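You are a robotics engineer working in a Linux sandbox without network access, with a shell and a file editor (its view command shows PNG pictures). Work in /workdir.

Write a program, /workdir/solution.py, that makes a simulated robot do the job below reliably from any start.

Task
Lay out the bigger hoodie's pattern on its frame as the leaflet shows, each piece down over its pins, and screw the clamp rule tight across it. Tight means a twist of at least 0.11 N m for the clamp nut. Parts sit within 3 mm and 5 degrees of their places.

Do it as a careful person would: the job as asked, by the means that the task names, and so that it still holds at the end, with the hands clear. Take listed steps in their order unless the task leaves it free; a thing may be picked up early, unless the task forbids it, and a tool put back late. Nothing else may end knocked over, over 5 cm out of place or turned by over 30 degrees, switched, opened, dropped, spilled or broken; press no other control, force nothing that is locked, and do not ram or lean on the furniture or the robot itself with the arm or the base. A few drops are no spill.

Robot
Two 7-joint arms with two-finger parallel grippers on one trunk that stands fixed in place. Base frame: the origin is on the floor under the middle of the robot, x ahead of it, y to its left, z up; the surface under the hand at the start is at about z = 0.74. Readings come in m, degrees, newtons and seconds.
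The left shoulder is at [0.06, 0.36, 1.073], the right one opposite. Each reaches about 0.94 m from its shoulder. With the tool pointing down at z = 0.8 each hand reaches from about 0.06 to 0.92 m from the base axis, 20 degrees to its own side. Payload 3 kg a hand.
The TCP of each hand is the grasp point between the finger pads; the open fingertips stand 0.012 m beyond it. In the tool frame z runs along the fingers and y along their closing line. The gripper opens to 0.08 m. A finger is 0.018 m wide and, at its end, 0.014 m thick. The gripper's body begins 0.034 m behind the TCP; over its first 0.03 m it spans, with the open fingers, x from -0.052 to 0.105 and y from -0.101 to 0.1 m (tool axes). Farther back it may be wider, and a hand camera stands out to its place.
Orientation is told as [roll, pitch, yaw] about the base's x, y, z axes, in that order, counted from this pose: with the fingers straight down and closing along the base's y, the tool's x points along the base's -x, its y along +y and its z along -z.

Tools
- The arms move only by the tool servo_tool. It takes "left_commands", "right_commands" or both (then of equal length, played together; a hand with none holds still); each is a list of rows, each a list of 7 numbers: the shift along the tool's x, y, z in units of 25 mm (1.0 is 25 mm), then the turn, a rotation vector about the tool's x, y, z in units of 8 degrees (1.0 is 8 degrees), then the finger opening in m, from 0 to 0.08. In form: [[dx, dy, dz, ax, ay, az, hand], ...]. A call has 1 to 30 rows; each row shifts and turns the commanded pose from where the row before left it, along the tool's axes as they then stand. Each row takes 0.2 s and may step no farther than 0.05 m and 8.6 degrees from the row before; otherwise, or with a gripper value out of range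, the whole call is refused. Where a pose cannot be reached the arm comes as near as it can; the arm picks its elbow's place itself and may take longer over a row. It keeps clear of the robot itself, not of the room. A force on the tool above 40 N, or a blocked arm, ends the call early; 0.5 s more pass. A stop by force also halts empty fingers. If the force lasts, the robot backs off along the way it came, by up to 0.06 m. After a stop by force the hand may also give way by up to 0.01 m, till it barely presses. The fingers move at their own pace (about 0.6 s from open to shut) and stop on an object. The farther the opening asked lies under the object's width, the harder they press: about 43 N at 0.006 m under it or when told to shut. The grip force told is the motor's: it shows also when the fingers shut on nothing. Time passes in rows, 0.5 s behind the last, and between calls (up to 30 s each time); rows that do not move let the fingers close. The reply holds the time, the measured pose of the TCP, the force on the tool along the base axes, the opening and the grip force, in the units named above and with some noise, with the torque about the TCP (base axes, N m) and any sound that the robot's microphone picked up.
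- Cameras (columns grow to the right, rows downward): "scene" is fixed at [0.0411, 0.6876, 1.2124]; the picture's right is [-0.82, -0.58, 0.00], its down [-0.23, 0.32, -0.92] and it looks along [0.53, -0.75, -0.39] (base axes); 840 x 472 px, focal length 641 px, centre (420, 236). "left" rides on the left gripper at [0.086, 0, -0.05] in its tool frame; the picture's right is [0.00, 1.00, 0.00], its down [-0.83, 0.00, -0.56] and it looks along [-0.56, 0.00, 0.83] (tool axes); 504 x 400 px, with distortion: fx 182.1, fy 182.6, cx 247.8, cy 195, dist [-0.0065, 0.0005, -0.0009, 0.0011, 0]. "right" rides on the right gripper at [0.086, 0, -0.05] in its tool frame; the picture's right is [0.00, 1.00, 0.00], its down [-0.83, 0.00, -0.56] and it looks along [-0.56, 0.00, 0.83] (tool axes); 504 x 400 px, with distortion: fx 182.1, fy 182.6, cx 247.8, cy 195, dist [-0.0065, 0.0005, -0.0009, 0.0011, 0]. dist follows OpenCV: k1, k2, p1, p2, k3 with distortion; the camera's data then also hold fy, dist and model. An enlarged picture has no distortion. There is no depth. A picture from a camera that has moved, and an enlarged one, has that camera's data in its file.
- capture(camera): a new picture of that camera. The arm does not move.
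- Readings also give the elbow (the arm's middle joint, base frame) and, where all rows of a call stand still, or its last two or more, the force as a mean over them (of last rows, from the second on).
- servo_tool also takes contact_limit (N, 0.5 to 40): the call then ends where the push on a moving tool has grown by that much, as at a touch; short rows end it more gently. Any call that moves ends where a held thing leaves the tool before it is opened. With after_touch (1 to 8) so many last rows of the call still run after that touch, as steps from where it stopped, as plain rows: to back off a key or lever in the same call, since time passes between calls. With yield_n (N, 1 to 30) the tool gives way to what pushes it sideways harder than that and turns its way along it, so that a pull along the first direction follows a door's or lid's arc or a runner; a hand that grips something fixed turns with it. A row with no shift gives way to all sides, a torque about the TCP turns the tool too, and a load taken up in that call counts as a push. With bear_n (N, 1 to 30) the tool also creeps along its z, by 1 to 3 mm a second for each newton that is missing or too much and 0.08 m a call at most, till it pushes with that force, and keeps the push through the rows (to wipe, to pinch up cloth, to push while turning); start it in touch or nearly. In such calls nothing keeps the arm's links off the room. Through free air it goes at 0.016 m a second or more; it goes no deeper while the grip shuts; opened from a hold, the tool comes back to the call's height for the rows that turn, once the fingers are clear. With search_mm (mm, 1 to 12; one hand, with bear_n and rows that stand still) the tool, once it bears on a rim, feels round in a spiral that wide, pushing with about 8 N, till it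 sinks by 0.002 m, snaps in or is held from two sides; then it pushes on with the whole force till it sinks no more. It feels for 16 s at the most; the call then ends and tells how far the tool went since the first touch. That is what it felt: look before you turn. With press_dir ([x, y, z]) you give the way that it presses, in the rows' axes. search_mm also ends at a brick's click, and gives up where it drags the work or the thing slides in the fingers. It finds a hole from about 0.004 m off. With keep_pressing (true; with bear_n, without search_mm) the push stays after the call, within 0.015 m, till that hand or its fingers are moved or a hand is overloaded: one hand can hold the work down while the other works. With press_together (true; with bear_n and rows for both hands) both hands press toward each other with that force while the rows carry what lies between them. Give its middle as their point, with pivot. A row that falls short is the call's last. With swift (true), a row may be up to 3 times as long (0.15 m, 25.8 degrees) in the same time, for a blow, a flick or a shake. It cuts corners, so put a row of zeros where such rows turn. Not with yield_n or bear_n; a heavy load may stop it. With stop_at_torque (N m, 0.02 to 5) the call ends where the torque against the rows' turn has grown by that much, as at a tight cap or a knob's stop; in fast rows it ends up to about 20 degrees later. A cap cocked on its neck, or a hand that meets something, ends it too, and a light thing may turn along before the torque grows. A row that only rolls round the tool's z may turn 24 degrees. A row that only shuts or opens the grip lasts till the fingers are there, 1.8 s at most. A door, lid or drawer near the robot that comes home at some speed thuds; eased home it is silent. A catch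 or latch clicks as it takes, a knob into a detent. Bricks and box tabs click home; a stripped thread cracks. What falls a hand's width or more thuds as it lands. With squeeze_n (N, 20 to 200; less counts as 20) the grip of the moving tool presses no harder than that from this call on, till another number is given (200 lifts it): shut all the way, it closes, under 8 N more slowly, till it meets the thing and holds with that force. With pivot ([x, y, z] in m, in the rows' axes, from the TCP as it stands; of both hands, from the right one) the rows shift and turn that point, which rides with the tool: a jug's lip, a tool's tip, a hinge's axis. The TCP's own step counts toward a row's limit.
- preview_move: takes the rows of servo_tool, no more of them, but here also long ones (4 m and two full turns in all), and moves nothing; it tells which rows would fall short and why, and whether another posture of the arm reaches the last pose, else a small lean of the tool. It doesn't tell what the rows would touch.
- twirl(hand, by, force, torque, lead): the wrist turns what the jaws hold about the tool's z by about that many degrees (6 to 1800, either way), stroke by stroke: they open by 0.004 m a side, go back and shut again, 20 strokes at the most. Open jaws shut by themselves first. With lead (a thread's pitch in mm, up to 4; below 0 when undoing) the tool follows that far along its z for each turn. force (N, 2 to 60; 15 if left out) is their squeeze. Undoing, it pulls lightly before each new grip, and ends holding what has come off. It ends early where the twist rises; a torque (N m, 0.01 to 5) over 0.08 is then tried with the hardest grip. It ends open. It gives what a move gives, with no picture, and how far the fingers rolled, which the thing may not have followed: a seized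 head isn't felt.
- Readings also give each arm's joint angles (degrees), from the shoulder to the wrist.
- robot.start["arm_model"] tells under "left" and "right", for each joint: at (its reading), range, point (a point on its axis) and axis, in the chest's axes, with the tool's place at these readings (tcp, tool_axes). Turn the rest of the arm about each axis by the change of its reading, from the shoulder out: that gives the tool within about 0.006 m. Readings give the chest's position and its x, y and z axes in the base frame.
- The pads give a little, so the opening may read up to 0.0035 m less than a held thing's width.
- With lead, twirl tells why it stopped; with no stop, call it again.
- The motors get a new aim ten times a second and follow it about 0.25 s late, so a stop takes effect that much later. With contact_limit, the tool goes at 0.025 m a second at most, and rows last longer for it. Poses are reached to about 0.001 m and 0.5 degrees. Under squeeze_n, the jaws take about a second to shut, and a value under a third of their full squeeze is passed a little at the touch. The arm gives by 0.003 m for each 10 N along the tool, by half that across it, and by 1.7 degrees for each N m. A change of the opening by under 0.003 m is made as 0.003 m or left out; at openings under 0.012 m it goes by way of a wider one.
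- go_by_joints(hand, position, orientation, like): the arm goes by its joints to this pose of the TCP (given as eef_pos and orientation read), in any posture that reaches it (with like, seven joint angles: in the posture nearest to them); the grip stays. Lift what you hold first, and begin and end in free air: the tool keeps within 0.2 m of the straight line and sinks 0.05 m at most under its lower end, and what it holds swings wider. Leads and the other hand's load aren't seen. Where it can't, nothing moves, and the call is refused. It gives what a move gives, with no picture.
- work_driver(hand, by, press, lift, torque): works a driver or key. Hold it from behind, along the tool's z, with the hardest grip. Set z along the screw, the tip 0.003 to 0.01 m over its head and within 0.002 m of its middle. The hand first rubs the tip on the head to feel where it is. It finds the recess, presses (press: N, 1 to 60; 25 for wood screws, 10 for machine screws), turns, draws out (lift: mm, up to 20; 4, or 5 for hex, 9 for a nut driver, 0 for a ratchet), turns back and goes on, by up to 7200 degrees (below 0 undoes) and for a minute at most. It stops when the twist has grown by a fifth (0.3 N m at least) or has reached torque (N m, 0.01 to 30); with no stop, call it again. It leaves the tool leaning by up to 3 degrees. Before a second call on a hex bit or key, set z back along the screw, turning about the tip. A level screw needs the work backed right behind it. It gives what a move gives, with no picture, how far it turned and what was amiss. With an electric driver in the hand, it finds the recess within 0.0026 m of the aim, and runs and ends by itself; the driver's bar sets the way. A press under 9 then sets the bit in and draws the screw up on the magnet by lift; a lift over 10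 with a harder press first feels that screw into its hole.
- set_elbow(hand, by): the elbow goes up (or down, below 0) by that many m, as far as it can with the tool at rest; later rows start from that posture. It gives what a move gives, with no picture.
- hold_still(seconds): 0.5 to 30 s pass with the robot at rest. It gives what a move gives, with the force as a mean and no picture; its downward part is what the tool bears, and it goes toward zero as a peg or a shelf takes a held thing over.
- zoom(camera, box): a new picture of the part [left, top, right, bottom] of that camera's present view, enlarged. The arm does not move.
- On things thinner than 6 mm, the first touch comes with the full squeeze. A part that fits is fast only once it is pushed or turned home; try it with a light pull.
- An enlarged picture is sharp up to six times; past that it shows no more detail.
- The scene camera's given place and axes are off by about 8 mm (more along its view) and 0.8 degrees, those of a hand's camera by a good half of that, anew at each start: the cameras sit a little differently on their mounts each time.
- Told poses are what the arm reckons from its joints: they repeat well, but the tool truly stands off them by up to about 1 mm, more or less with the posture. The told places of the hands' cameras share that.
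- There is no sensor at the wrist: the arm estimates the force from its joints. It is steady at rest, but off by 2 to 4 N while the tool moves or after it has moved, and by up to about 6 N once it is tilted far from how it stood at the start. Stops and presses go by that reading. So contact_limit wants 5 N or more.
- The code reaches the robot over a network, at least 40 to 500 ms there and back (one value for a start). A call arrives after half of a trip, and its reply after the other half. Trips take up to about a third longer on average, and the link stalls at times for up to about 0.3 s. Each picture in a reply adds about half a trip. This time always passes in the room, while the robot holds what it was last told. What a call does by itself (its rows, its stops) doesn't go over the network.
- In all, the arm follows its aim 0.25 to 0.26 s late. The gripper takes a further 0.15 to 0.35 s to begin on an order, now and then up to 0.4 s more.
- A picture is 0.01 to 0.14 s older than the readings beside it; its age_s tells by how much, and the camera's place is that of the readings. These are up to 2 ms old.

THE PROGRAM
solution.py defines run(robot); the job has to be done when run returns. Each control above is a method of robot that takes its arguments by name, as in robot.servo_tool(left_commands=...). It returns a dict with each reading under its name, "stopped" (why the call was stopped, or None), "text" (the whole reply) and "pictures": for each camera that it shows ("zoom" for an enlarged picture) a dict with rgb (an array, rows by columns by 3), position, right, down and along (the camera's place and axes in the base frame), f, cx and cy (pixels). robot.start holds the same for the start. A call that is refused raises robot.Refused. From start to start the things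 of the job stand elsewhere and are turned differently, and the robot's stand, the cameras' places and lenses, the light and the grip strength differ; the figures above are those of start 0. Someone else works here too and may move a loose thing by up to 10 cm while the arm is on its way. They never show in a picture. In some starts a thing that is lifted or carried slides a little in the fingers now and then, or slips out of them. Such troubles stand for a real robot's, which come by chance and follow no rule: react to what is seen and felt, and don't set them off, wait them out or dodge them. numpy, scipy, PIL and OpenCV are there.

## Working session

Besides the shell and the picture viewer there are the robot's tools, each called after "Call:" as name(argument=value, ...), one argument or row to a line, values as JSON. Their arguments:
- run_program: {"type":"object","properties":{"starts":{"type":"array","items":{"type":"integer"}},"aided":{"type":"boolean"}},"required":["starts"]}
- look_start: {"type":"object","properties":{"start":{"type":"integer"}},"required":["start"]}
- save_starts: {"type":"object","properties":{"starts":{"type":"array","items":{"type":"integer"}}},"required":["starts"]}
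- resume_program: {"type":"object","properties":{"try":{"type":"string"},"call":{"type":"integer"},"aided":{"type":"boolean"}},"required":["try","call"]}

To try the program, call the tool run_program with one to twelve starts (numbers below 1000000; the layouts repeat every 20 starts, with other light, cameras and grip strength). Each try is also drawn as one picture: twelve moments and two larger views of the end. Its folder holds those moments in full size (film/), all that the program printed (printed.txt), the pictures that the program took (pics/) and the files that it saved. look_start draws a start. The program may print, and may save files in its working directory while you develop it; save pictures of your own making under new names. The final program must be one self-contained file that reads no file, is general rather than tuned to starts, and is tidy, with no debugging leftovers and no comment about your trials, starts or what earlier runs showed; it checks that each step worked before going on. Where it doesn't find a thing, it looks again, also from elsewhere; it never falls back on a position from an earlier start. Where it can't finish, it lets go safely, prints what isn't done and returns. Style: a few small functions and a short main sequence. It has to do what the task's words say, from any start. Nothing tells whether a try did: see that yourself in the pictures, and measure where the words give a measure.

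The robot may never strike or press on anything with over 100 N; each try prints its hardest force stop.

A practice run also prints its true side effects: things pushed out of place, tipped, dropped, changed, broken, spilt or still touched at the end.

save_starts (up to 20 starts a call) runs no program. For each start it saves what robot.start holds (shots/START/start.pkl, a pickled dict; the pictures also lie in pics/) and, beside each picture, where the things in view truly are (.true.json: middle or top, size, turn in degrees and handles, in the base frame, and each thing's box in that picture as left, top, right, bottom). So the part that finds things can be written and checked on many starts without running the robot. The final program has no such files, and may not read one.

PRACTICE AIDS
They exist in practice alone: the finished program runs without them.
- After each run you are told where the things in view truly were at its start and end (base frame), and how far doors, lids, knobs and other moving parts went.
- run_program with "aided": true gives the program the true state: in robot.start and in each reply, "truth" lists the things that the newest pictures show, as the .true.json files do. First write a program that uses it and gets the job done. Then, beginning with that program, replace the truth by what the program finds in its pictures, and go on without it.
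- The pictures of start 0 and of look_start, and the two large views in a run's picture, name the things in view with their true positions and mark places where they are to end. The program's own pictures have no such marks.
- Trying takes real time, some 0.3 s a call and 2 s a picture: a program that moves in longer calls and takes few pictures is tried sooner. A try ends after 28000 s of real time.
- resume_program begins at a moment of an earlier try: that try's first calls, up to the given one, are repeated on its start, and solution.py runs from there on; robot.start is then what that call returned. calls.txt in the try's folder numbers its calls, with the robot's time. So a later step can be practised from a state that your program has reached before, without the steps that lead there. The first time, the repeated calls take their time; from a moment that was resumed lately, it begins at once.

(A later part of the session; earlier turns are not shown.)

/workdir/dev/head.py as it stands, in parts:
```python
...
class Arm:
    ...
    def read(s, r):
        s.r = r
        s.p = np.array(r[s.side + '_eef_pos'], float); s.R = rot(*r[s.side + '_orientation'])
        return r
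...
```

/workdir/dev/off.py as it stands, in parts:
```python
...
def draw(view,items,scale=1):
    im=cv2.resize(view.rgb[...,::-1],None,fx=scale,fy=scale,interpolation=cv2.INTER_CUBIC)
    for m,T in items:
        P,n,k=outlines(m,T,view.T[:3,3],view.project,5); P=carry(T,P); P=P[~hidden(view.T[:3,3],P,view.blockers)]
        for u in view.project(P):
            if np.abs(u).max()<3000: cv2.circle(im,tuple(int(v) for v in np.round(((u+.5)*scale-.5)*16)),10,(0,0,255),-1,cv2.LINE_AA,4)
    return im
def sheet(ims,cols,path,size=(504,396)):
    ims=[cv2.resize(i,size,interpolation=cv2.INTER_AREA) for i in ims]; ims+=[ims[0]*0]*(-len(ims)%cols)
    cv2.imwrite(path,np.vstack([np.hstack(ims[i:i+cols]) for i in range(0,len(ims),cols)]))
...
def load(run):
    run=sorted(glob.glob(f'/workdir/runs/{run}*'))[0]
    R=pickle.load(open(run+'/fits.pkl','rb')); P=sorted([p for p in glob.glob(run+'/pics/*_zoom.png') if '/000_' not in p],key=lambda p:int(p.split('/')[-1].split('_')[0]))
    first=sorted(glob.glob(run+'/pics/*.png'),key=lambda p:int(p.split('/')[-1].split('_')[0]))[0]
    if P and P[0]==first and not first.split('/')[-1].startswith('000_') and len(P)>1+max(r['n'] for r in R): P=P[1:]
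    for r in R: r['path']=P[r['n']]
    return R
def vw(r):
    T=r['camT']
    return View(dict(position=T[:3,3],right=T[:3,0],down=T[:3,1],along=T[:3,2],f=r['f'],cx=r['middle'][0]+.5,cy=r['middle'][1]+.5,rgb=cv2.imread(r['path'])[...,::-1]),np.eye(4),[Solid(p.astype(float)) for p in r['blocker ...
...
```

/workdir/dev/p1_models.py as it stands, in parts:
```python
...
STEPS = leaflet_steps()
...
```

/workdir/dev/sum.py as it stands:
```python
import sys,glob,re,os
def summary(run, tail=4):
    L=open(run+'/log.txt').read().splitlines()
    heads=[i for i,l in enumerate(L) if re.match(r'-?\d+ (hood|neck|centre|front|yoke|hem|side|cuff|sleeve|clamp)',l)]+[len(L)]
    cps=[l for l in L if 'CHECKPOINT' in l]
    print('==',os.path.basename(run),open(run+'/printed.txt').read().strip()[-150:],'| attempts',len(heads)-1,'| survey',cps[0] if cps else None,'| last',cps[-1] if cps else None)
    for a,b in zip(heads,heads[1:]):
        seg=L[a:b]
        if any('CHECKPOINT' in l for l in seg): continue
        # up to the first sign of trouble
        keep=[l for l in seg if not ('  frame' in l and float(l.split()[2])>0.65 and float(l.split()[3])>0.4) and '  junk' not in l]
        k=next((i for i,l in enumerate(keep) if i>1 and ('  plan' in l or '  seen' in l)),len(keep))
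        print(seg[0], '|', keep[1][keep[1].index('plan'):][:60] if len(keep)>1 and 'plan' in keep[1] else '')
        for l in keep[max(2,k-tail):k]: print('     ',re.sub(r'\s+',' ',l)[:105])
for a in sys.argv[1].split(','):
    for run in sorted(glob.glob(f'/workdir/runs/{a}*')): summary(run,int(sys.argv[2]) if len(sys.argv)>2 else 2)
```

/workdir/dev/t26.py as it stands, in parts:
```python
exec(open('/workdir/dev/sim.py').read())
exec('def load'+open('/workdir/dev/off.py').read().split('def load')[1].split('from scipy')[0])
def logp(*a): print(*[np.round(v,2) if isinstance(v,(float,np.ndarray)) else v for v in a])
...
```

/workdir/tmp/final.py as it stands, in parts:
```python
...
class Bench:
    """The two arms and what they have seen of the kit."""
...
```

View /workdir/tmp/a.png

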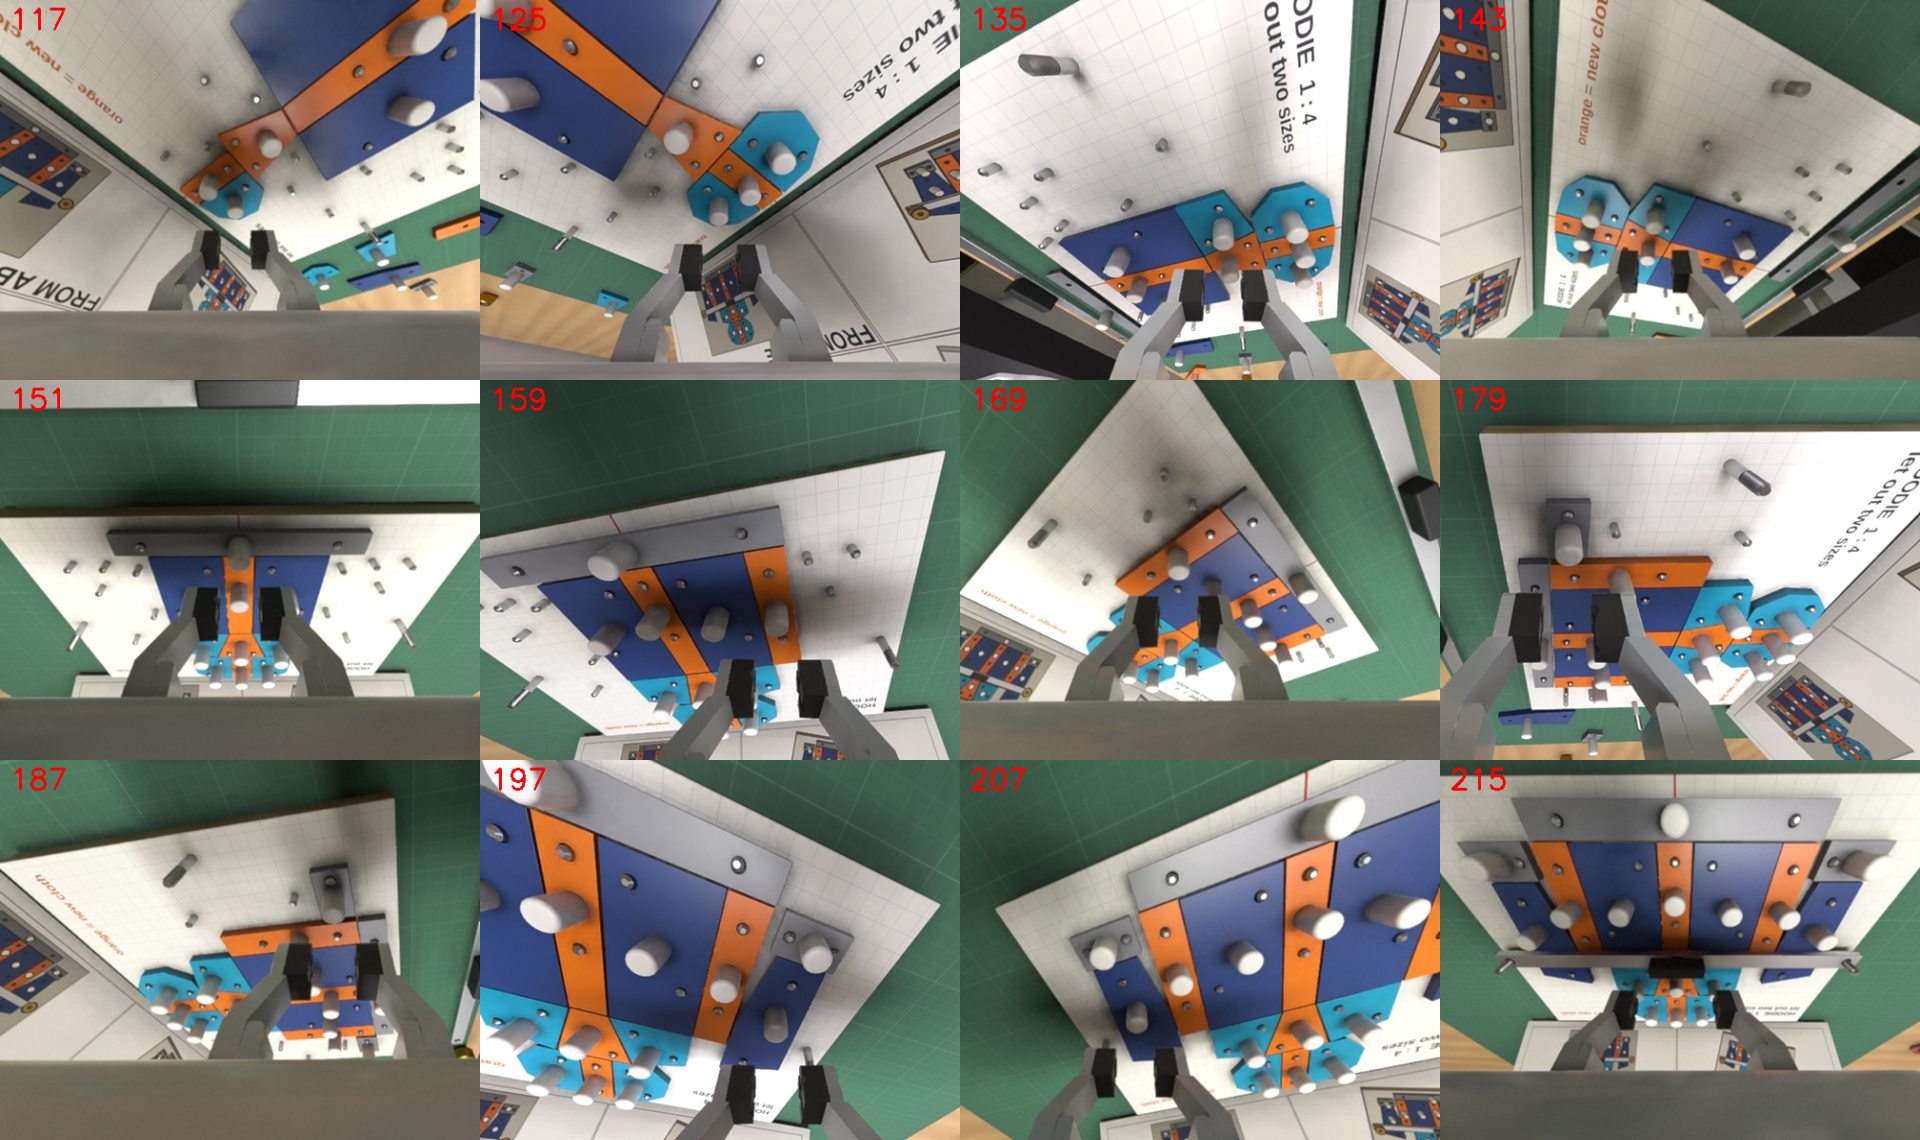

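```bash
cd /workdir && sed -n 350,430p runs/033_start60/log.txt | cut -c1-170; cat > dev/t35.py <<'E'
exec(open('/workdir/dev/off.py').read())
R=load('033_start60')
ims=[]
for n in [219,223,226,232,236,237,241,245,247,251,255,257]:
    r=[r for r in R if r['n']==n][-1]
    im=cv2.imread(r['path']); cv2.putText(im,str(n),(10,30),0,1,(0,0,255),2); ims.append(im)
sheet(ims,4,'/workdir/tmp/a.png',(480,380))
E
python3 dev/t35.py
```

```text
215   frame 1.00 0.75 [-0.1 -0.1 0.1 -0.0 0.0 -0.0]
215   lies [-0.2 -0.0 0.1 0.1 -2.1 0.1]
215 CHECKPOINT 17 call 612
215 clamp nut 815.20
215   plan 0.41 left ([-0.6 -0.0 -67.9] [0.0 0.0 10.2])
216   track 0.95 [0.5 0.3 -0.0 0.7 -0.5 9.9]
217   track 0.92 [-0.0 -0.2 0.1 -0.3 0.0 12.4]
217   width 22.70 35.50
218   held 0.97 [-0.7 0.3 -0.3 0.0 0.0 0.3] [-0.5 0.3 15.6] 0.27
219   frame 1.00 0.82 [0.4 0.4 -0.4 0.0 0.0 -0.3]
219   miss [2.1 1.5 0.4]
220   held 0.96 [0.4 -0.1 0.1 0.1 -0.1 -0.1] [-0.5 0.3 15.6] 0.24
221   frame 1.00 0.77 [0.0 0.1 -0.2 0.2 -0.1 0.0]
221   miss [0.3 0.5 0.1]
221   down [0.6 0.2 -0.3 0.2 0.1 -0.3] (-2.30 1.20 0.30)
222   track 0.94 [-0.7 0.6 -0.0 0.6 0.2 -1.9]
223   frame 1.00 0.77 [-0.4 0.0 0.4 -0.3 0.1 0.1]
223   lies [-0.2 0.3 -0.1 0.7 -0.0 -0.3]
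223 CHECKPOINT 18 call 636
223 clamp nut 850.10
223   plan 0.39 right ([-0.1 -0.2 -3.2] [-0.0 0.0 -20.0])
224   track 0.01 [-15.6 -8.3 0.5 -0.8 -2.0 3.9]
225   track 0.00 [0.0 0.1 -0.0 -0.0 0.0 -0.0]
226   frame 1.00 0.79 [-0.3 0.6 0.1 0.0 -0.2 0.0]
228   seen clamp nut 1 1.01 [-89.8 -381.7 -22.9] 0.23
228 clamp nut 877.80
228   plan 0.41 right ([-0.3 0.0 72.7] [0.1 -0.1 -20.0])
229   track 0.96 [0.4 -0.4 0.1 -0.1 0.4 0.2]
230   track 0.96 [0.1 0.4 -0.2 0.3 0.0 0.1]
230   both  0.94 [-0.1 -0.1 0.2 -0.0 0.1 -0.3]
230   width 23.00 36.30
231   held 0.91 [0.8 0.5 -0.5 -0.1 0.3 0.2] [-0.1 0.0 15.5] 0.32
232   frame 1.00 0.79 [-0.7 -1.2 0.1 0.1 -0.0 0.3]
232   miss [0.7 0.9 0.2]
233   held 0.96 [-0.1 -0.1 -0.1 -0.2 -0.3 -0.3] [-0.2 -0.1 15.6] 0.44
234   frame 1.00 0.64 [0.2 0.2 0.0 0.1 0.1 -0.0]
234   miss [0.2 0.3 0.3]
234   down [-0.2 -0.8 0.1 -0.3 -0.5 -0.2] (-0.50 0.10 -0.80)
235   track 0.97 [0.2 0.4 0.1 -0.6 0.5 -0.1]
236   frame 1.00 0.75 [-0.2 -0.5 0.5 0.2 -0.1 -0.0]
236   lies [-0.6 -0.1 0.1 -1.0 -0.1 -0.2]
236 CHECKPOINT laid call 680
237   frame 1.00 0.79 [1.3 1.0 -1.0 -0.3 0.3 -0.3]
238   nut 0.98 [-0.2 -0.2 -0.3] gap 6.10 [-0.1 0.3 -0.2 0.4 -0.3 -2.3]
238   twirl 3.00 1080.00 7 None -184.10 [1.6 -1.2 3.0 -0.2 0.3 -3.7] 996.00
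239   frame 1.00 0.77 [-0.2 -0.1 0.1 -0.0 0.0 0.1]
240   nut 0.98 [-0.3 -0.4 0.1] gap 3.17 [-0.3 0.4 0.2 0.3 -0.3 0.5]
240   twirl 2.37 855.00 6 None -120.10 [1.0 -0.8 2.8 -0.4 0.3 14.9] 1058.90
241   frame 1.00 0.78 [-0.0 -0.1 -0.0 -0.0 -0.0 0.0]
242   nut 0.98 [-0.2 -0.2 0.0] gap 0.81 [-0.1 0.3 0.2 0.4 -0.4 2.6]
243   frame 1.00 0.88 [-1.2 -0.4 0.6 -0.0 0.0 0.3]
244   nut 0.98 [-0.1 0.0 -0.3] gap 6.12 [0.4 -0.1 0.1 0.1 -0.7 0.6]
244   twirl 3.00 1080.00 7 None -161.00 [-1.3 1.3 2.5 0.6 -0.3 19.8] 1145.40
245   frame 1.00 0.93 [-0.5 0.1 -0.3 -0.1 -0.0 -0.1]
246   nut 0.98 [-0.0 0.0 -0.1] gap 2.97 [0.6 -0.0 0.4 0.2 -0.7 -0.9]
246   twirl 3.00 1080.00 7 None -154.90 [-0.8 -0.7 3.5 -0.8 -0.2 25.9] 1221.20
247   frame 1.00 0.90 [-0.1 0.9 0.1 0.1 -0.1 0.2]
248   nut 0.97 [0.2 -0.0 0.2] gap 0.19 [0.3 0.2 0.6 -0.0 -0.6 0.7]
248   twirl 1.19 22.00 2 the twist at the wrist rose to the torque asked for -29.70 [-0.4 0.8 -0.2 -0.6 0.0 5.1] 1246.80
249   frame 1.00 0.93 [-0.1 0.1 -0.0 -0.0 -0.0 -0.0]
250   nut 0.97 [0.3 -0.0 -0.1] gap 0.05 [0.4 0.3 0.4 0.0 -0.5 -2.5]
250 CHECKPOINT second tight call 737
251   frame 1.00 0.81 [1.5 0.7 0.2 0.1 0.1 -0.2]
252   nut 0.98 [-0.3 -0.4 -0.2] gap 0.63 [-0.3 0.4 -0.0 0.4 -0.3 2.8]
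252   twirl 1.63 239.00 4 the twist at the wrist rose to the torque asked for -22.10 [1.1 1.1 1.0 0.6 0.1 3.7] 1292.90
253   frame 1.00 0.79 [-0.2 -0.1 -0.5 0.0 -0.0 0.0]
254   nut 0.97 [-0.2 -0.3 0.0] gap -0.01 [-0.1 0.4 0.3 0.6 -0.2 4.6]
255   frame 1.00 0.96 [-1.3 -0.7 0.2 -0.1 -0.0 0.3]
256   nut 0.93 [0.1 -0.0 0.2] gap 0.25 [0.3 0.1 0.5 0.2 -0.6 -2.5]
256   twirl 1.25 2.00 2 the twist at the wrist rose to the torque asked for -2.10 [0.7 -0.0 0.7 -0.1 -0.0 0.8] 1328.80
257   frame 1.00 0.95 [0.1 0.2 -0.1 0.0 -0.1 -0.1]
258   nut 0.97 [0.3 -0.0 -0.1] gap 0.18 [0.4 0.3 0.3 0.1 -0.7 -2.8]
258 CHECKPOINT tight call 764
```

View /workdir/tmp/a.png

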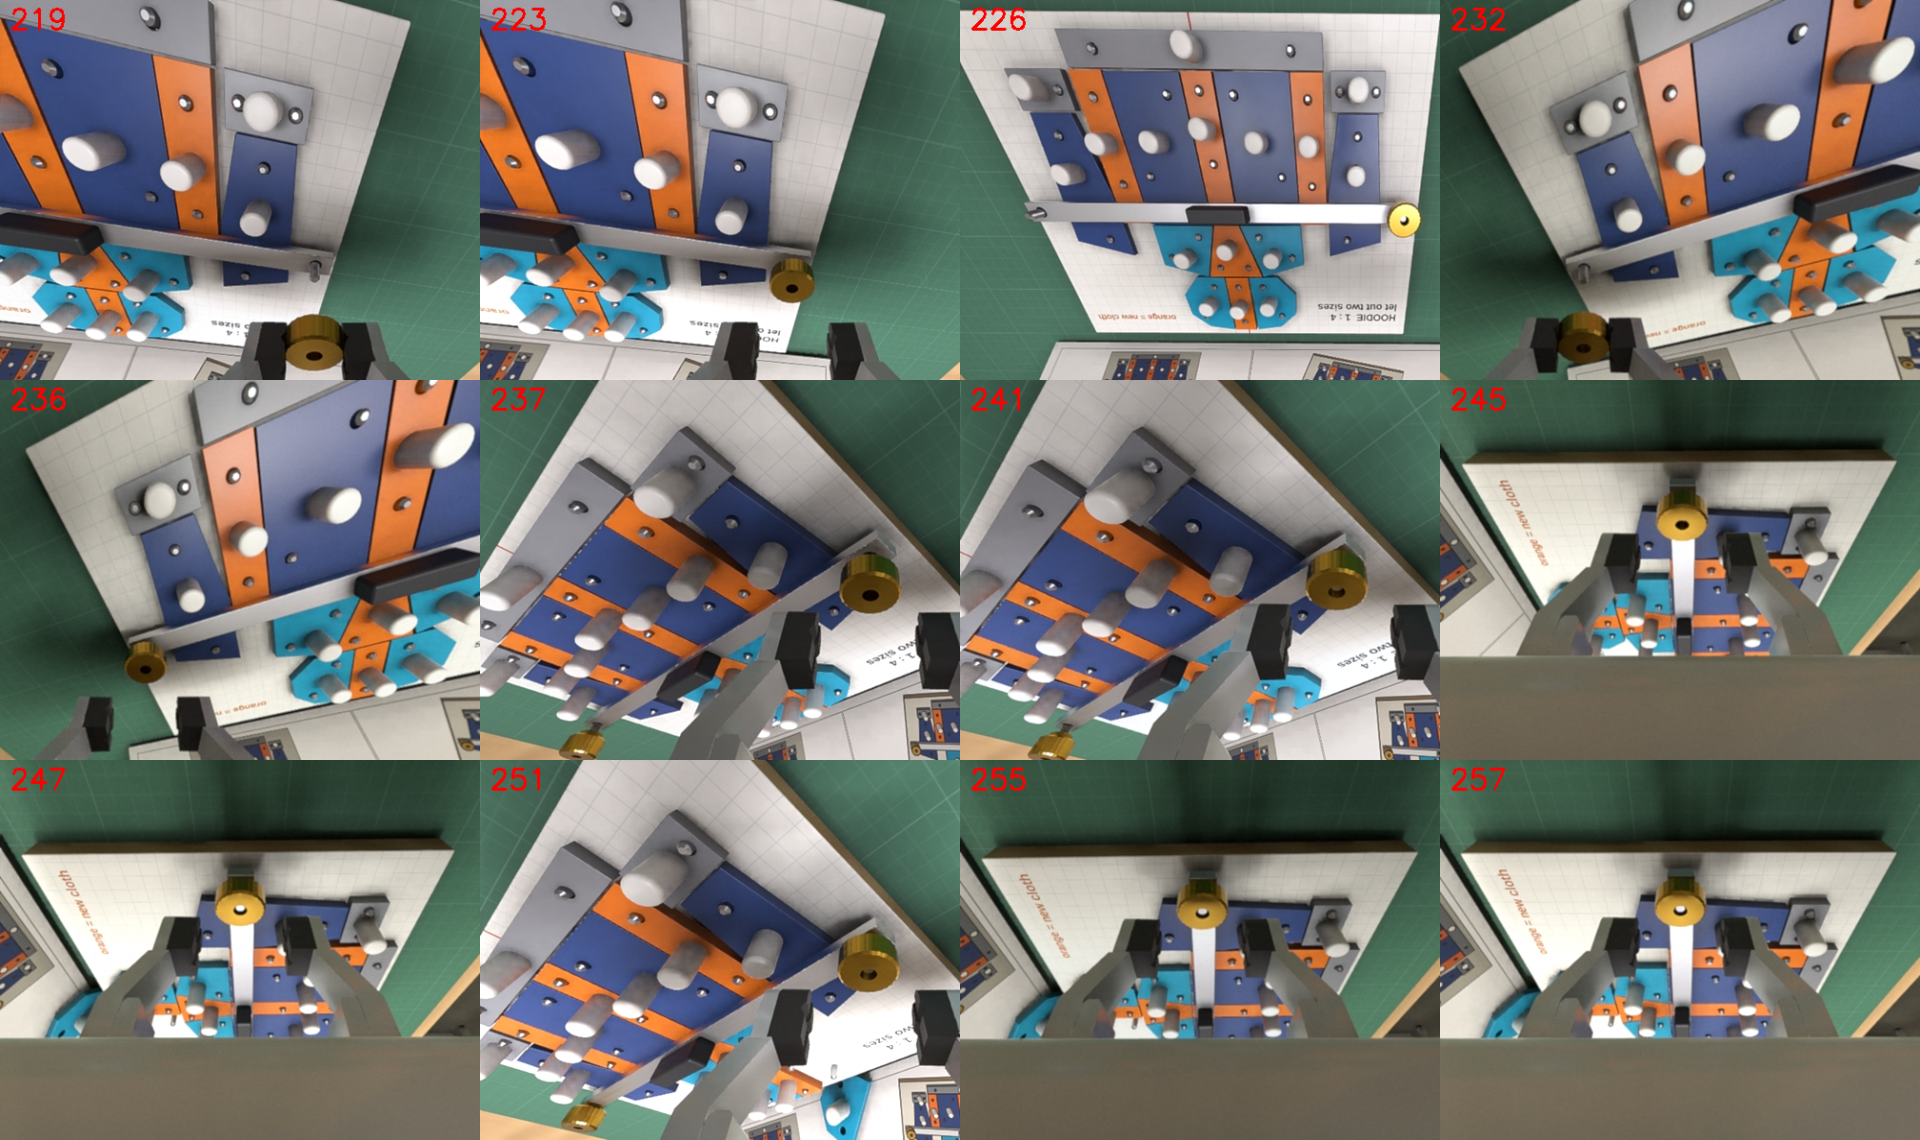

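```bash
cd /workdir && cat > dev/t35.py <<'E'
exec(open('/workdir/dev/off.py').read())
R=load('033_start60')
ims=[]
for n in [241,243,245,247]:
    r=[r for r in R if r['n']==n][-1]
    m,seat=STEPS[5]
    im=draw(vw(r),[(m,r['T']@seat)],1.8); cv2.putText(im,str(n),(10,30),0,1,(0,0,255),2); ims.append(im)
    print(n,r['call'],r['time'],r['joints'],np.linalg.norm((r['tool'][:3,3]-(r['T']@seat)[:3,3])[:2]))
sheet(ims,2,'/workdir/tmp/a.png',(900,714))
E
python3 dev/t35.py; sed -n 712,740p runs/033_start60/calls.txt | cut -c1-160; cat runs/033_start60/printed.txt; python3 dev/sum.py 033 | cut -c1-150 | head -120
```

```text
241 703 1065.2 [14.7, 34.7, 10.2, 111.2, -9.7, 35.4, -9.0] 0.13761136166481763
243 707 1074.1 [10.4, 30.1, 7.3, 118.3, -7.0, 32.1, -67.1] 0.18238609936822486
245 718 1152.0 [0.2, 31.5, 17.2, 118.0, -16.1, 33.0, -61.5] 0.18322354378685005
247 727 1228.3 [-0.2, 31.8, 17.5, 118.1, -17.0, 32.8, -60.8] 0.18498303575505928
712 1080.2 s servo_tool
713 1081.3 s servo_tool
714 1145.4 s twirl
715 1149.3 s servo_tool
716 1150.5 s servo_tool
717 1152.0 s servo_tool
718 1152.2 s zoom
719 1152.8 s zoom
720 1155.1 s servo_tool
721 1156.2 s servo_tool
722 1157.3 s servo_tool
723 1221.2 s twirl
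724 1225.1 s servo_tool
725 1226.2 s servo_tool
726 1228.3 s servo_tool
727 1228.5 s zoom
728 1229.0 s zoom
729 1231.2 s servo_tool
730 1232.2 s servo_tool
731 1233.3 s servo_tool
732 1246.8 s twirl
733 1250.7 s servo_tool
734 1251.9 s servo_tool
735 1252.9 s servo_tool
736 1253.2 s zoom
737 1253.7 s zoom
738 1258.0 s servo_tool
739 1262.1 s servo_tool
740 1262.2 s zoom
Done: the pattern is laid out and the clamp rule is screwed tight.
== 033_start42 Done: the pattern is laid out and the clamp rule is screwed tight. | attempts 21 | survey 66 CHECKPOINT 0 call 130 | last 261 CHECKPOIN
90 front 358.50 | plan 0.38 right ([-0.1 0.1 37.1] [-0.1 -0.1 40.0])
      97 track 0.64 [-2.0 -1.6 2.4 -1.4 2.1 1.8]
      98 lies [-2.2 -1.6 2.9 -1.3 2.2 2.0]
168 side panel 738.60 | plan 0.43 right ([0.1 -0.1 -32.0] [0.1 0.1 40.5])
      169 track 0.02 [-0.8 0.7 0.1 -0.8 -0.7 -0.4]
      170 track 0.02 [13.6 8.0 0.1 0.1 -0.9 4.1]
== 033_start43 Done: the pattern is laid out and the clamp rule is screwed tight. | attempts 20 | survey 63 CHECKPOINT 0 call 125 | last 258 CHECKPOIN
215 clamp nut 775.80 | plan 0.42 left ([-0.2 0.6 -9.7] [-0.1 -0.1 19.8])
      216 track 0.54 [-2.2 0.8 22.1 -174.8 1.6 10.6]
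      217 track 0.88 [-0.4 0.2 0.7 0.0 -0.2 0.1]
== 033_start44 Done: the pattern is laid out and the clamp rule is screwed tight. | attempts 20 | survey 78 CHECKPOINT 0 call 152 | last 290 CHECKPOIN
94 centre strip 346.90 | plan 0.45 right ([-0.0 0.1 0.2] [-0.1 -0.0 0.1])
      96 move failed right True [52.0 -170.5 -3.6 0.3 0.1 0.1] (-17.60 13.40 33.90 149.40 -21.60 21.00 35.80)
      97 track 0.28 [-0.6 1.4 0.0 3.1 1.2 0.2]
== 033_start46 Done: the pattern is laid out and the clamp rule is screwed tight. | attempts 19 | survey 63 CHECKPOINT 0 call 126 | last 261 CHECKPOIN
== 033_start48 Done: the pattern is laid out and the clamp rule is screwed tight. | attempts 23 | survey 83 CHECKPOINT 0 call 159 | last 296 CHECKPOIN
219 clamp rule 764.00 | plan 0.81 right ([-0.2 0.6 0.0] [-0.1 0.1 0.1])
      235 felt stopped in row 5 (right hand): it sank and bears again, or is held from two sides; the commanded
      235 down [2.7 0.8 8.5 3.9 0.4 0.5] (1.40 -0.30 -0.80)
245 clamp nut 882.50 | plan 0.54 left ([-0.1 0.3 11.2] [0.0 0.1 20.1])
      247 move failed left True [0.4 -0.1 -0.4 -0.0 0.0 -0.3] (-44.80 28.20 55.10 156.80 -73.30 23.40 90.50)
      248 track 0.63 [4.6 -8.5 -15.3 1.3 -6.0 1.0]
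249 clamp nut 913.10 | plan 0.73 left ([2.1 -5.1 -19.0] [-0.3 -0.1 20.0])
      250 track 0.49 [0.7 0.3 17.5 179.2 5.3 -10.2]
      251 track 0.92 [-0.7 0.1 0.6 -0.8 5.8 3.2]
260 clamp nut 968.10 | plan 2.34 right ([-12.2 16.8 9.2])
      262 both 0.94 [0.0 0.0 -0.0 0.0 -0.0 -1.7]
      262 width 22.40 41.80
== 033_start49 Done: the pattern is laid out and the clamp rule is screwed tight. | attempts 20 | survey 70 CHECKPOINT 0 call 138 | last 264 CHECKPOIN
176 cuff 751.60 | plan 2.54 left ([-0.5 36.4 78.0])
      178 both 0.88 [-0.0 -0.0 -0.0 -0.0 -0.2 -0.0]
      178 width 35.40 27.40
== 033_start50 Done: the pattern is laid out and the clamp rule is screwed tight. | attempts 20 | survey 63 CHECKPOINT 0 call 125 | last 254 CHECKPOIN
191 sleeve 663.90 | plan 0.41 right ([-0.3 -0.2 -17.2] [0.1 0.1 -20.0])
      192 track 0.11 [12.6 -3.2 -1.7 -1.5 0.7 -7.3]
      193 track 0.13 [6.6 -2.3 -0.4 0.1 0.1 -7.3]
== 033_start55 Done: the pattern is laid out and the clamp rule is screwed tight. | attempts 19 | survey 63 CHECKPOINT 0 call 125 | last 269 CHECKPOIN
== 033_start59 Done: the pattern is laid out and the clamp rule is screwed tight. | attempts 20 | survey 83 CHECKPOINT 0 call 161 | last 278 CHECKPOIN
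153 yoke 608.30 | plan 0.88 right ([0.0 -0.0 122.2] [0.0 0.1 110.2])
      154 track 0.18 [10.3 -1.6 1.7 0.9 -2.2 -12.7]
      155 track 0.17 [7.6 -8.9 0.8 -1.8 -0.3 -11.4]
== 033_start60 Done: the pattern is laid out and the clamp rule is screwed tight. | attempts 20 | survey 63 CHECKPOINT 0 call 126 | last 258 CHECKPOIN
223 clamp nut 850.10 | plan 0.39 right ([-0.1 -0.2 -3.2] [-0.0 0.0 -20.0])
      224 track 0.01 [-15.6 -8.3 0.5 -0.8 -2.0 3.9]
      225 track 0.00 [0.0 0.1 -0.0 -0.0 0.0 -0.0]
```

View /workdir/tmp/a.png

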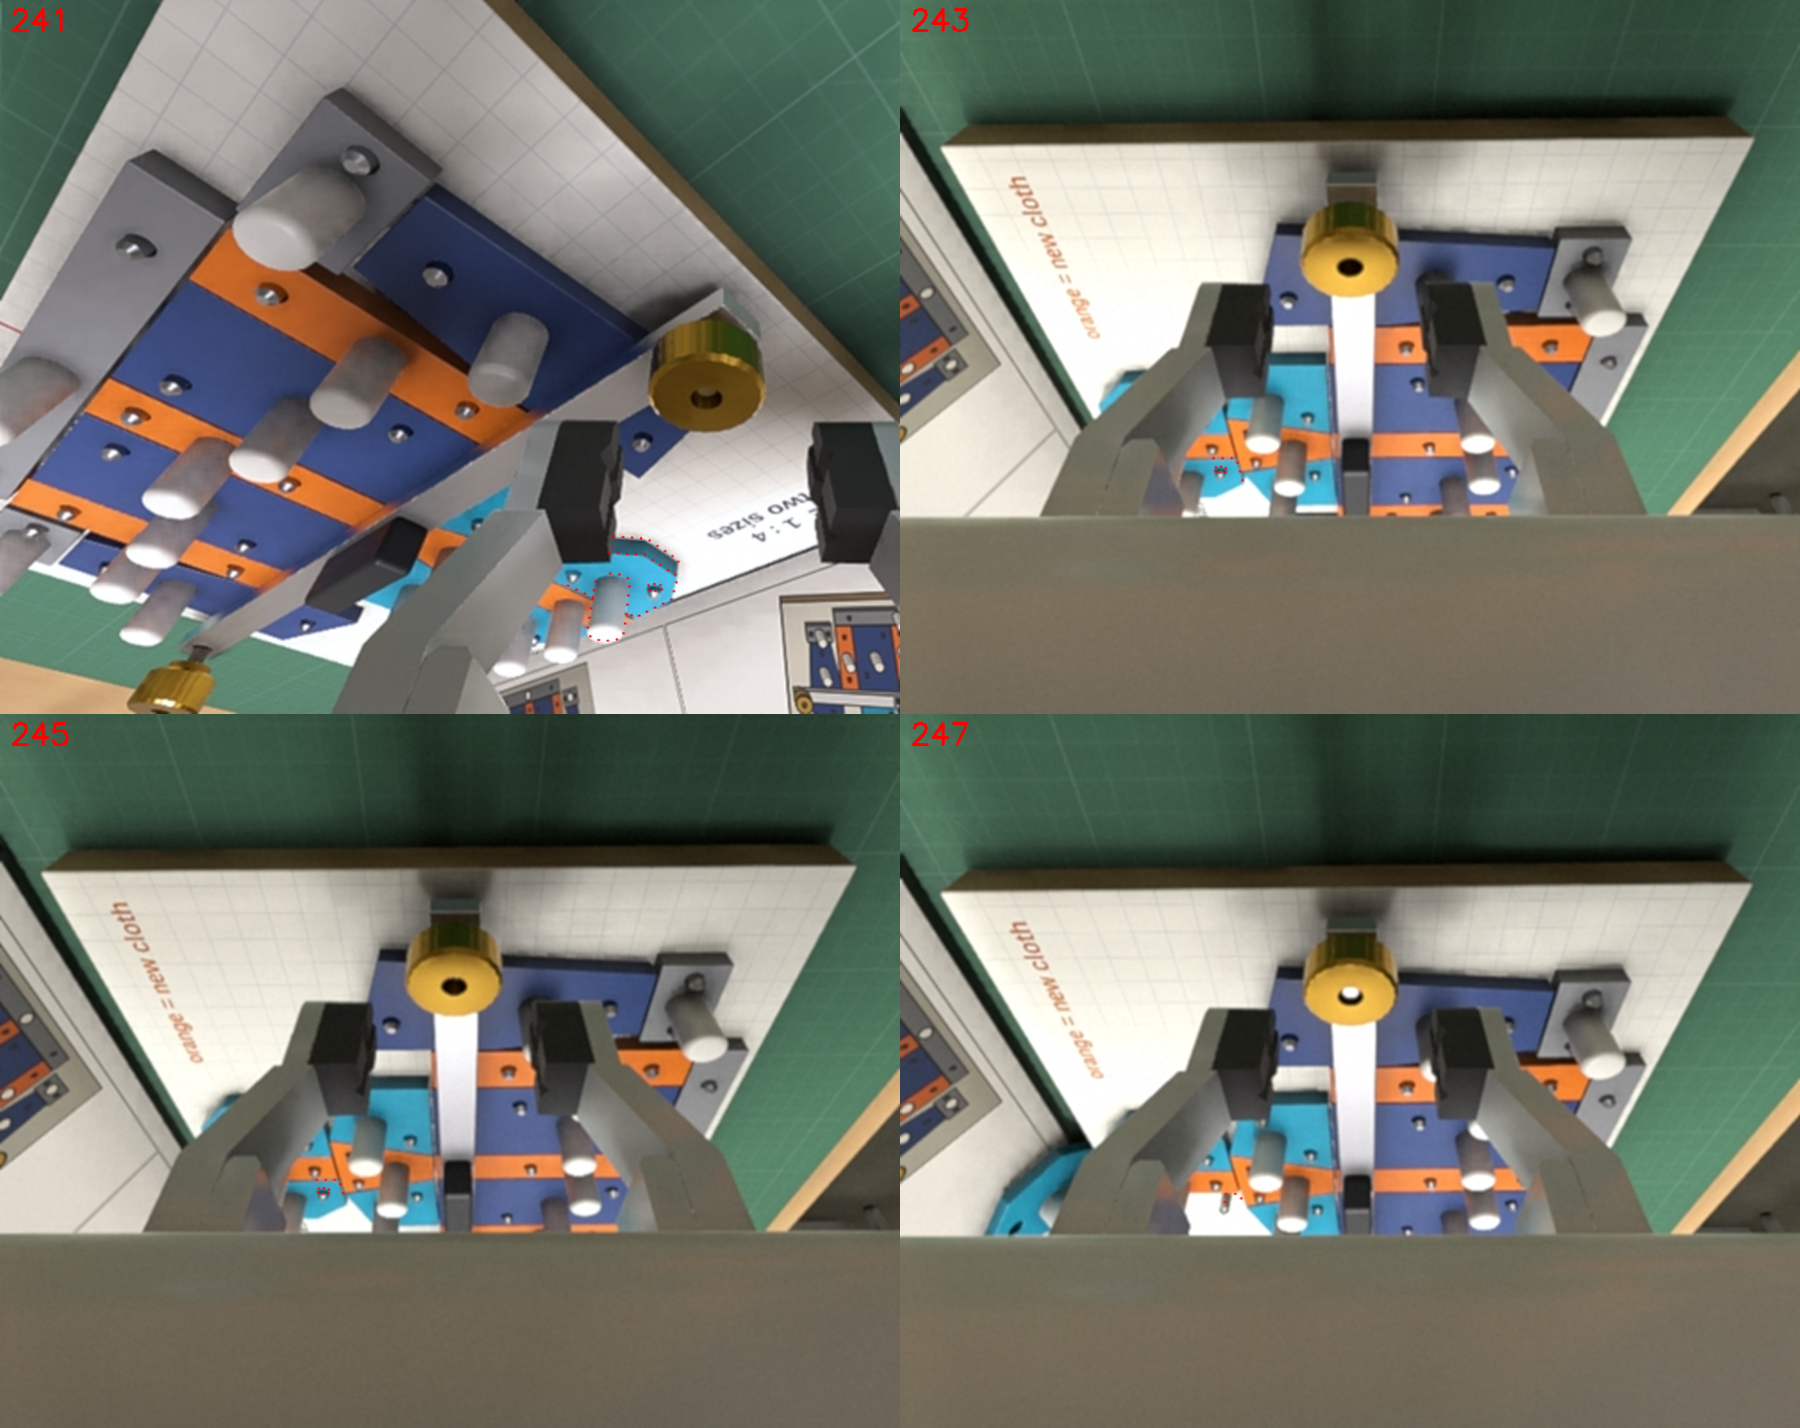

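```bash
cd /workdir
cat dev/ed.py dev/build.sh dev/resume.sh dev/x_resume_lay.py dev/x_after.py dev/x_drop.py dev/final.py dev/sum.py; grep -n "STEPS\|\.laid" dev/p[1-5]_*.py dev/p9_log.py dev/off.py dev/sim.py | grep -v "_v1\|_v2\|_old" | cut -c1-170
```

```text
def sub(path, old, new, count=1):
    path = '/workdir/dev/' + path
    s = open(path).read()
    assert s.count(old) >= 1, (path, old)
    open(path, 'w').write(s.replace(old, new, count))
def cut(path, a, b, new):
    path = '/workdir/dev/' + path
    s = open(path).read()
    i = s.index(a); j = s.index(b, i + 1) if b else len(s)
    open(path, 'w').write(s[:i] + new + s[j:])
cd /workdir; cat dev/p1_models.py dev/p2_vision.py dev/p3_arm.py dev/p4_bench.py dev/p5_job.py dev/p9_log.py $@ > solution.py; python3 -m pyflakes solution.py 2>/dev/null || python3 -c "import solution"
# usage: resume.sh RUN CALL dev/x_file.py   (x_file defines go(bench))
cd /workdir; python3 - "$@" > tmp/state.py <<'P'
import sys,glob,pickle,base64
S=pickle.load(open(sorted(glob.glob(f'runs/{sys.argv[1]}*'))[0]+'/states.pkl','rb'))[int(sys.argv[2])]
print("import base64\nSTATE=pickle.loads(base64.b64decode(%r))\n_run2=run\ndef run(robot):\n    CALLS[0]=%d\n    _run2(robot, lambda r: go(restore(r, STATE)))"%(base64.b64encode(pickle.dumps(S)),int(sys.argv[2])))
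P
sh dev/build.sh $3 tmp/state.py


def go(bench):
    arm = bench.arms[0]
    try:
        for model, seat in STEPS[len(bench.laid):len(bench.laid) + 1]:
            lay(bench, model, seat)
        print('laid')
    except Stuck as e: print('stuck', e)


def go(bench):
    for a in bench.arms: a.aim = a.told; a.load = None
    arm = min(bench.arms, key=lambda a: a.told[2, 3]); arm.opening = max(arm.width, 0.03); arm.move(raised(arm.aim, 0.04))
    try:
        for model, seat in STEPS[len(bench.laid):len(bench.laid) + 1]:
            lay(bench, model, seat)
        print('laid')
    except Stuck as e: print('stuck', e)


RNG, DROPPED, _put = [], set(), put
def put(bench, arm, seat):
    if not RNG: RNG.append(np.random.default_rng(int(abs(arm.correction[0, 3]) * 1e8)))
    rng, key = RNG[0], len(bench.laid)
    small = arm.load.model.radius < 0.035
    if key not in DROPPED and rng.random() < (0.7 if small else 0.3):
        DROPPED.add(key)
        rows = arm.rows(bench.route(arm, bench.frame @ raised(seat, HOVER) @ inv(arm.held)), 0.04)
        k = int(rng.integers(0, max(len(rows) - 4, 1)))
        rows = [r[:6] + [arm.span + 0.02 if i >= k else 0] for i, r in enumerate((rows + rows[-1:] * 4)[:k + 4])]
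        arm.play(rows[:30]); arm.aim = arm.told; arm.opening = arm.span + 0.02
        log('  DROP', arm.load.model.name, carry(inv(bench.site), (arm.T @ arm.held)[:3, 3]) / MM)
        return False
    DROPPED.add(key)
    return _put(bench, arm, seat)
"""dev/p1..p5 without the log lines -> solution.py"""
import re,ast,sys
src=''.join(open(f'/workdir/dev/{n}.py').read() for n in ['p1_models','p2_vision','p3_arm','p4_bench','p5_job'])
out=[l for l in src.splitlines() if not re.match(r'\s*(if [^:]*: )?(log|checkpoint)\(',l)]
text='\n'.join(out)+'\n'; ast.parse(text)
assert not re.search(r'(?<![.\w])(log|checkpoint|UNITS|arm_time)\b',text)
open(sys.argv[1] if len(sys.argv)>1 else '/workdir/solution.py','w').write(text)
print(len(out),'lines; longest',max(map(len,out)))
import sys,glob,re,os
def summary(run, tail=4):
    L=open(run+'/log.txt').read().splitlines()
    heads=[i for i,l in enumerate(L) if re.match(r'-?\d+ (hood|neck|centre|front|yoke|hem|side|cuff|sleeve|clamp)',l)]+[len(L)]
    cps=[l for l in L if 'CHECKPOINT' in l]
    print('==',os.path.basename(run),open(run+'/printed.txt').read().strip()[-150:],'| attempts',len(heads)-1,'| survey',cps[0] if cps else None,'| last',cps[-1] if cps else None)
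    for a,b in zip(heads,heads[1:]):
        seg=L[a:b]
        if any('CHECKPOINT' in l for l in seg): continue
        # up to the first sign of trouble
        keep=[l for l in seg if not ('  frame' in l and float(l.split()[2])>0.65 and float(l.split()[3])>0.4) and '  junk' not in l]
        k=next((i for i,l in enumerate(keep) if i>1 and ('  plan' in l or '  seen' in l)),len(keep))
        print(seg[0], '|', keep[1][keep[1].index('plan'):][:60] if len(keep)>1 and 'plan' in keep[1] else '')
        for l in keep[max(2,k-tail):k]: print('     ',re.sub(r'\s+',' ',l)[:105])
for a in sys.argv[1].split(','):
    for run in sorted(glob.glob(f'/workdir/runs/{a}*')): summary(run,int(sys.argv[2]) if len(sys.argv)>2 else 2)
dev/p1_models.py:249:STEPS = leaflet_steps()
dev/p4_bench.py:30:        self.ground, self.cloth, self.loose, self.laid = [], [], [], []
dev/p4_bench.py:33:        return [Part(part.model, self.frame @ part.T) for part in self.laid]
dev/p4_bench.py:177:        self.find([model for model, _ in STEPS])
dev/p5_job.py:236:            bench.laid.append(Part(model, plan.seating))
dev/p5_job.py:282:    left, right = bench.laid[-2:]
dev/p5_job.py:305:        for model, seat in STEPS:
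dev/p5_job.py:306:            checkpoint(bench, len(bench.laid))
dev/p5_job.py:313:        left = [f"lay the {model.name}" for model, _ in STEPS[len(bench.laid):]] + ["screw the clamp rule tight"]
dev/p9_log.py:5:KINDS = [FRAME] + list(dict.fromkeys(m for m, _ in STEPS)) + [BARE_BOARD]
dev/p9_log.py:17:    STATES[CALLS[0]] = dict(frame=bench.frame, site=bench.site, ground=[s.points for s in bench.ground], cloth=[s.points for s in bench.cloth], loose=par
dev/p9_log.py:23:    bench.loose, bench.laid = ([Part(KINDS[k], T) for k, T in S[key]] for key in ('loose', 'laid'))
dev/off.py:25:KINDS=[FRAME]+list(dict.fromkeys(m for m,_ in STEPS))+[BARE_BOARD]
```

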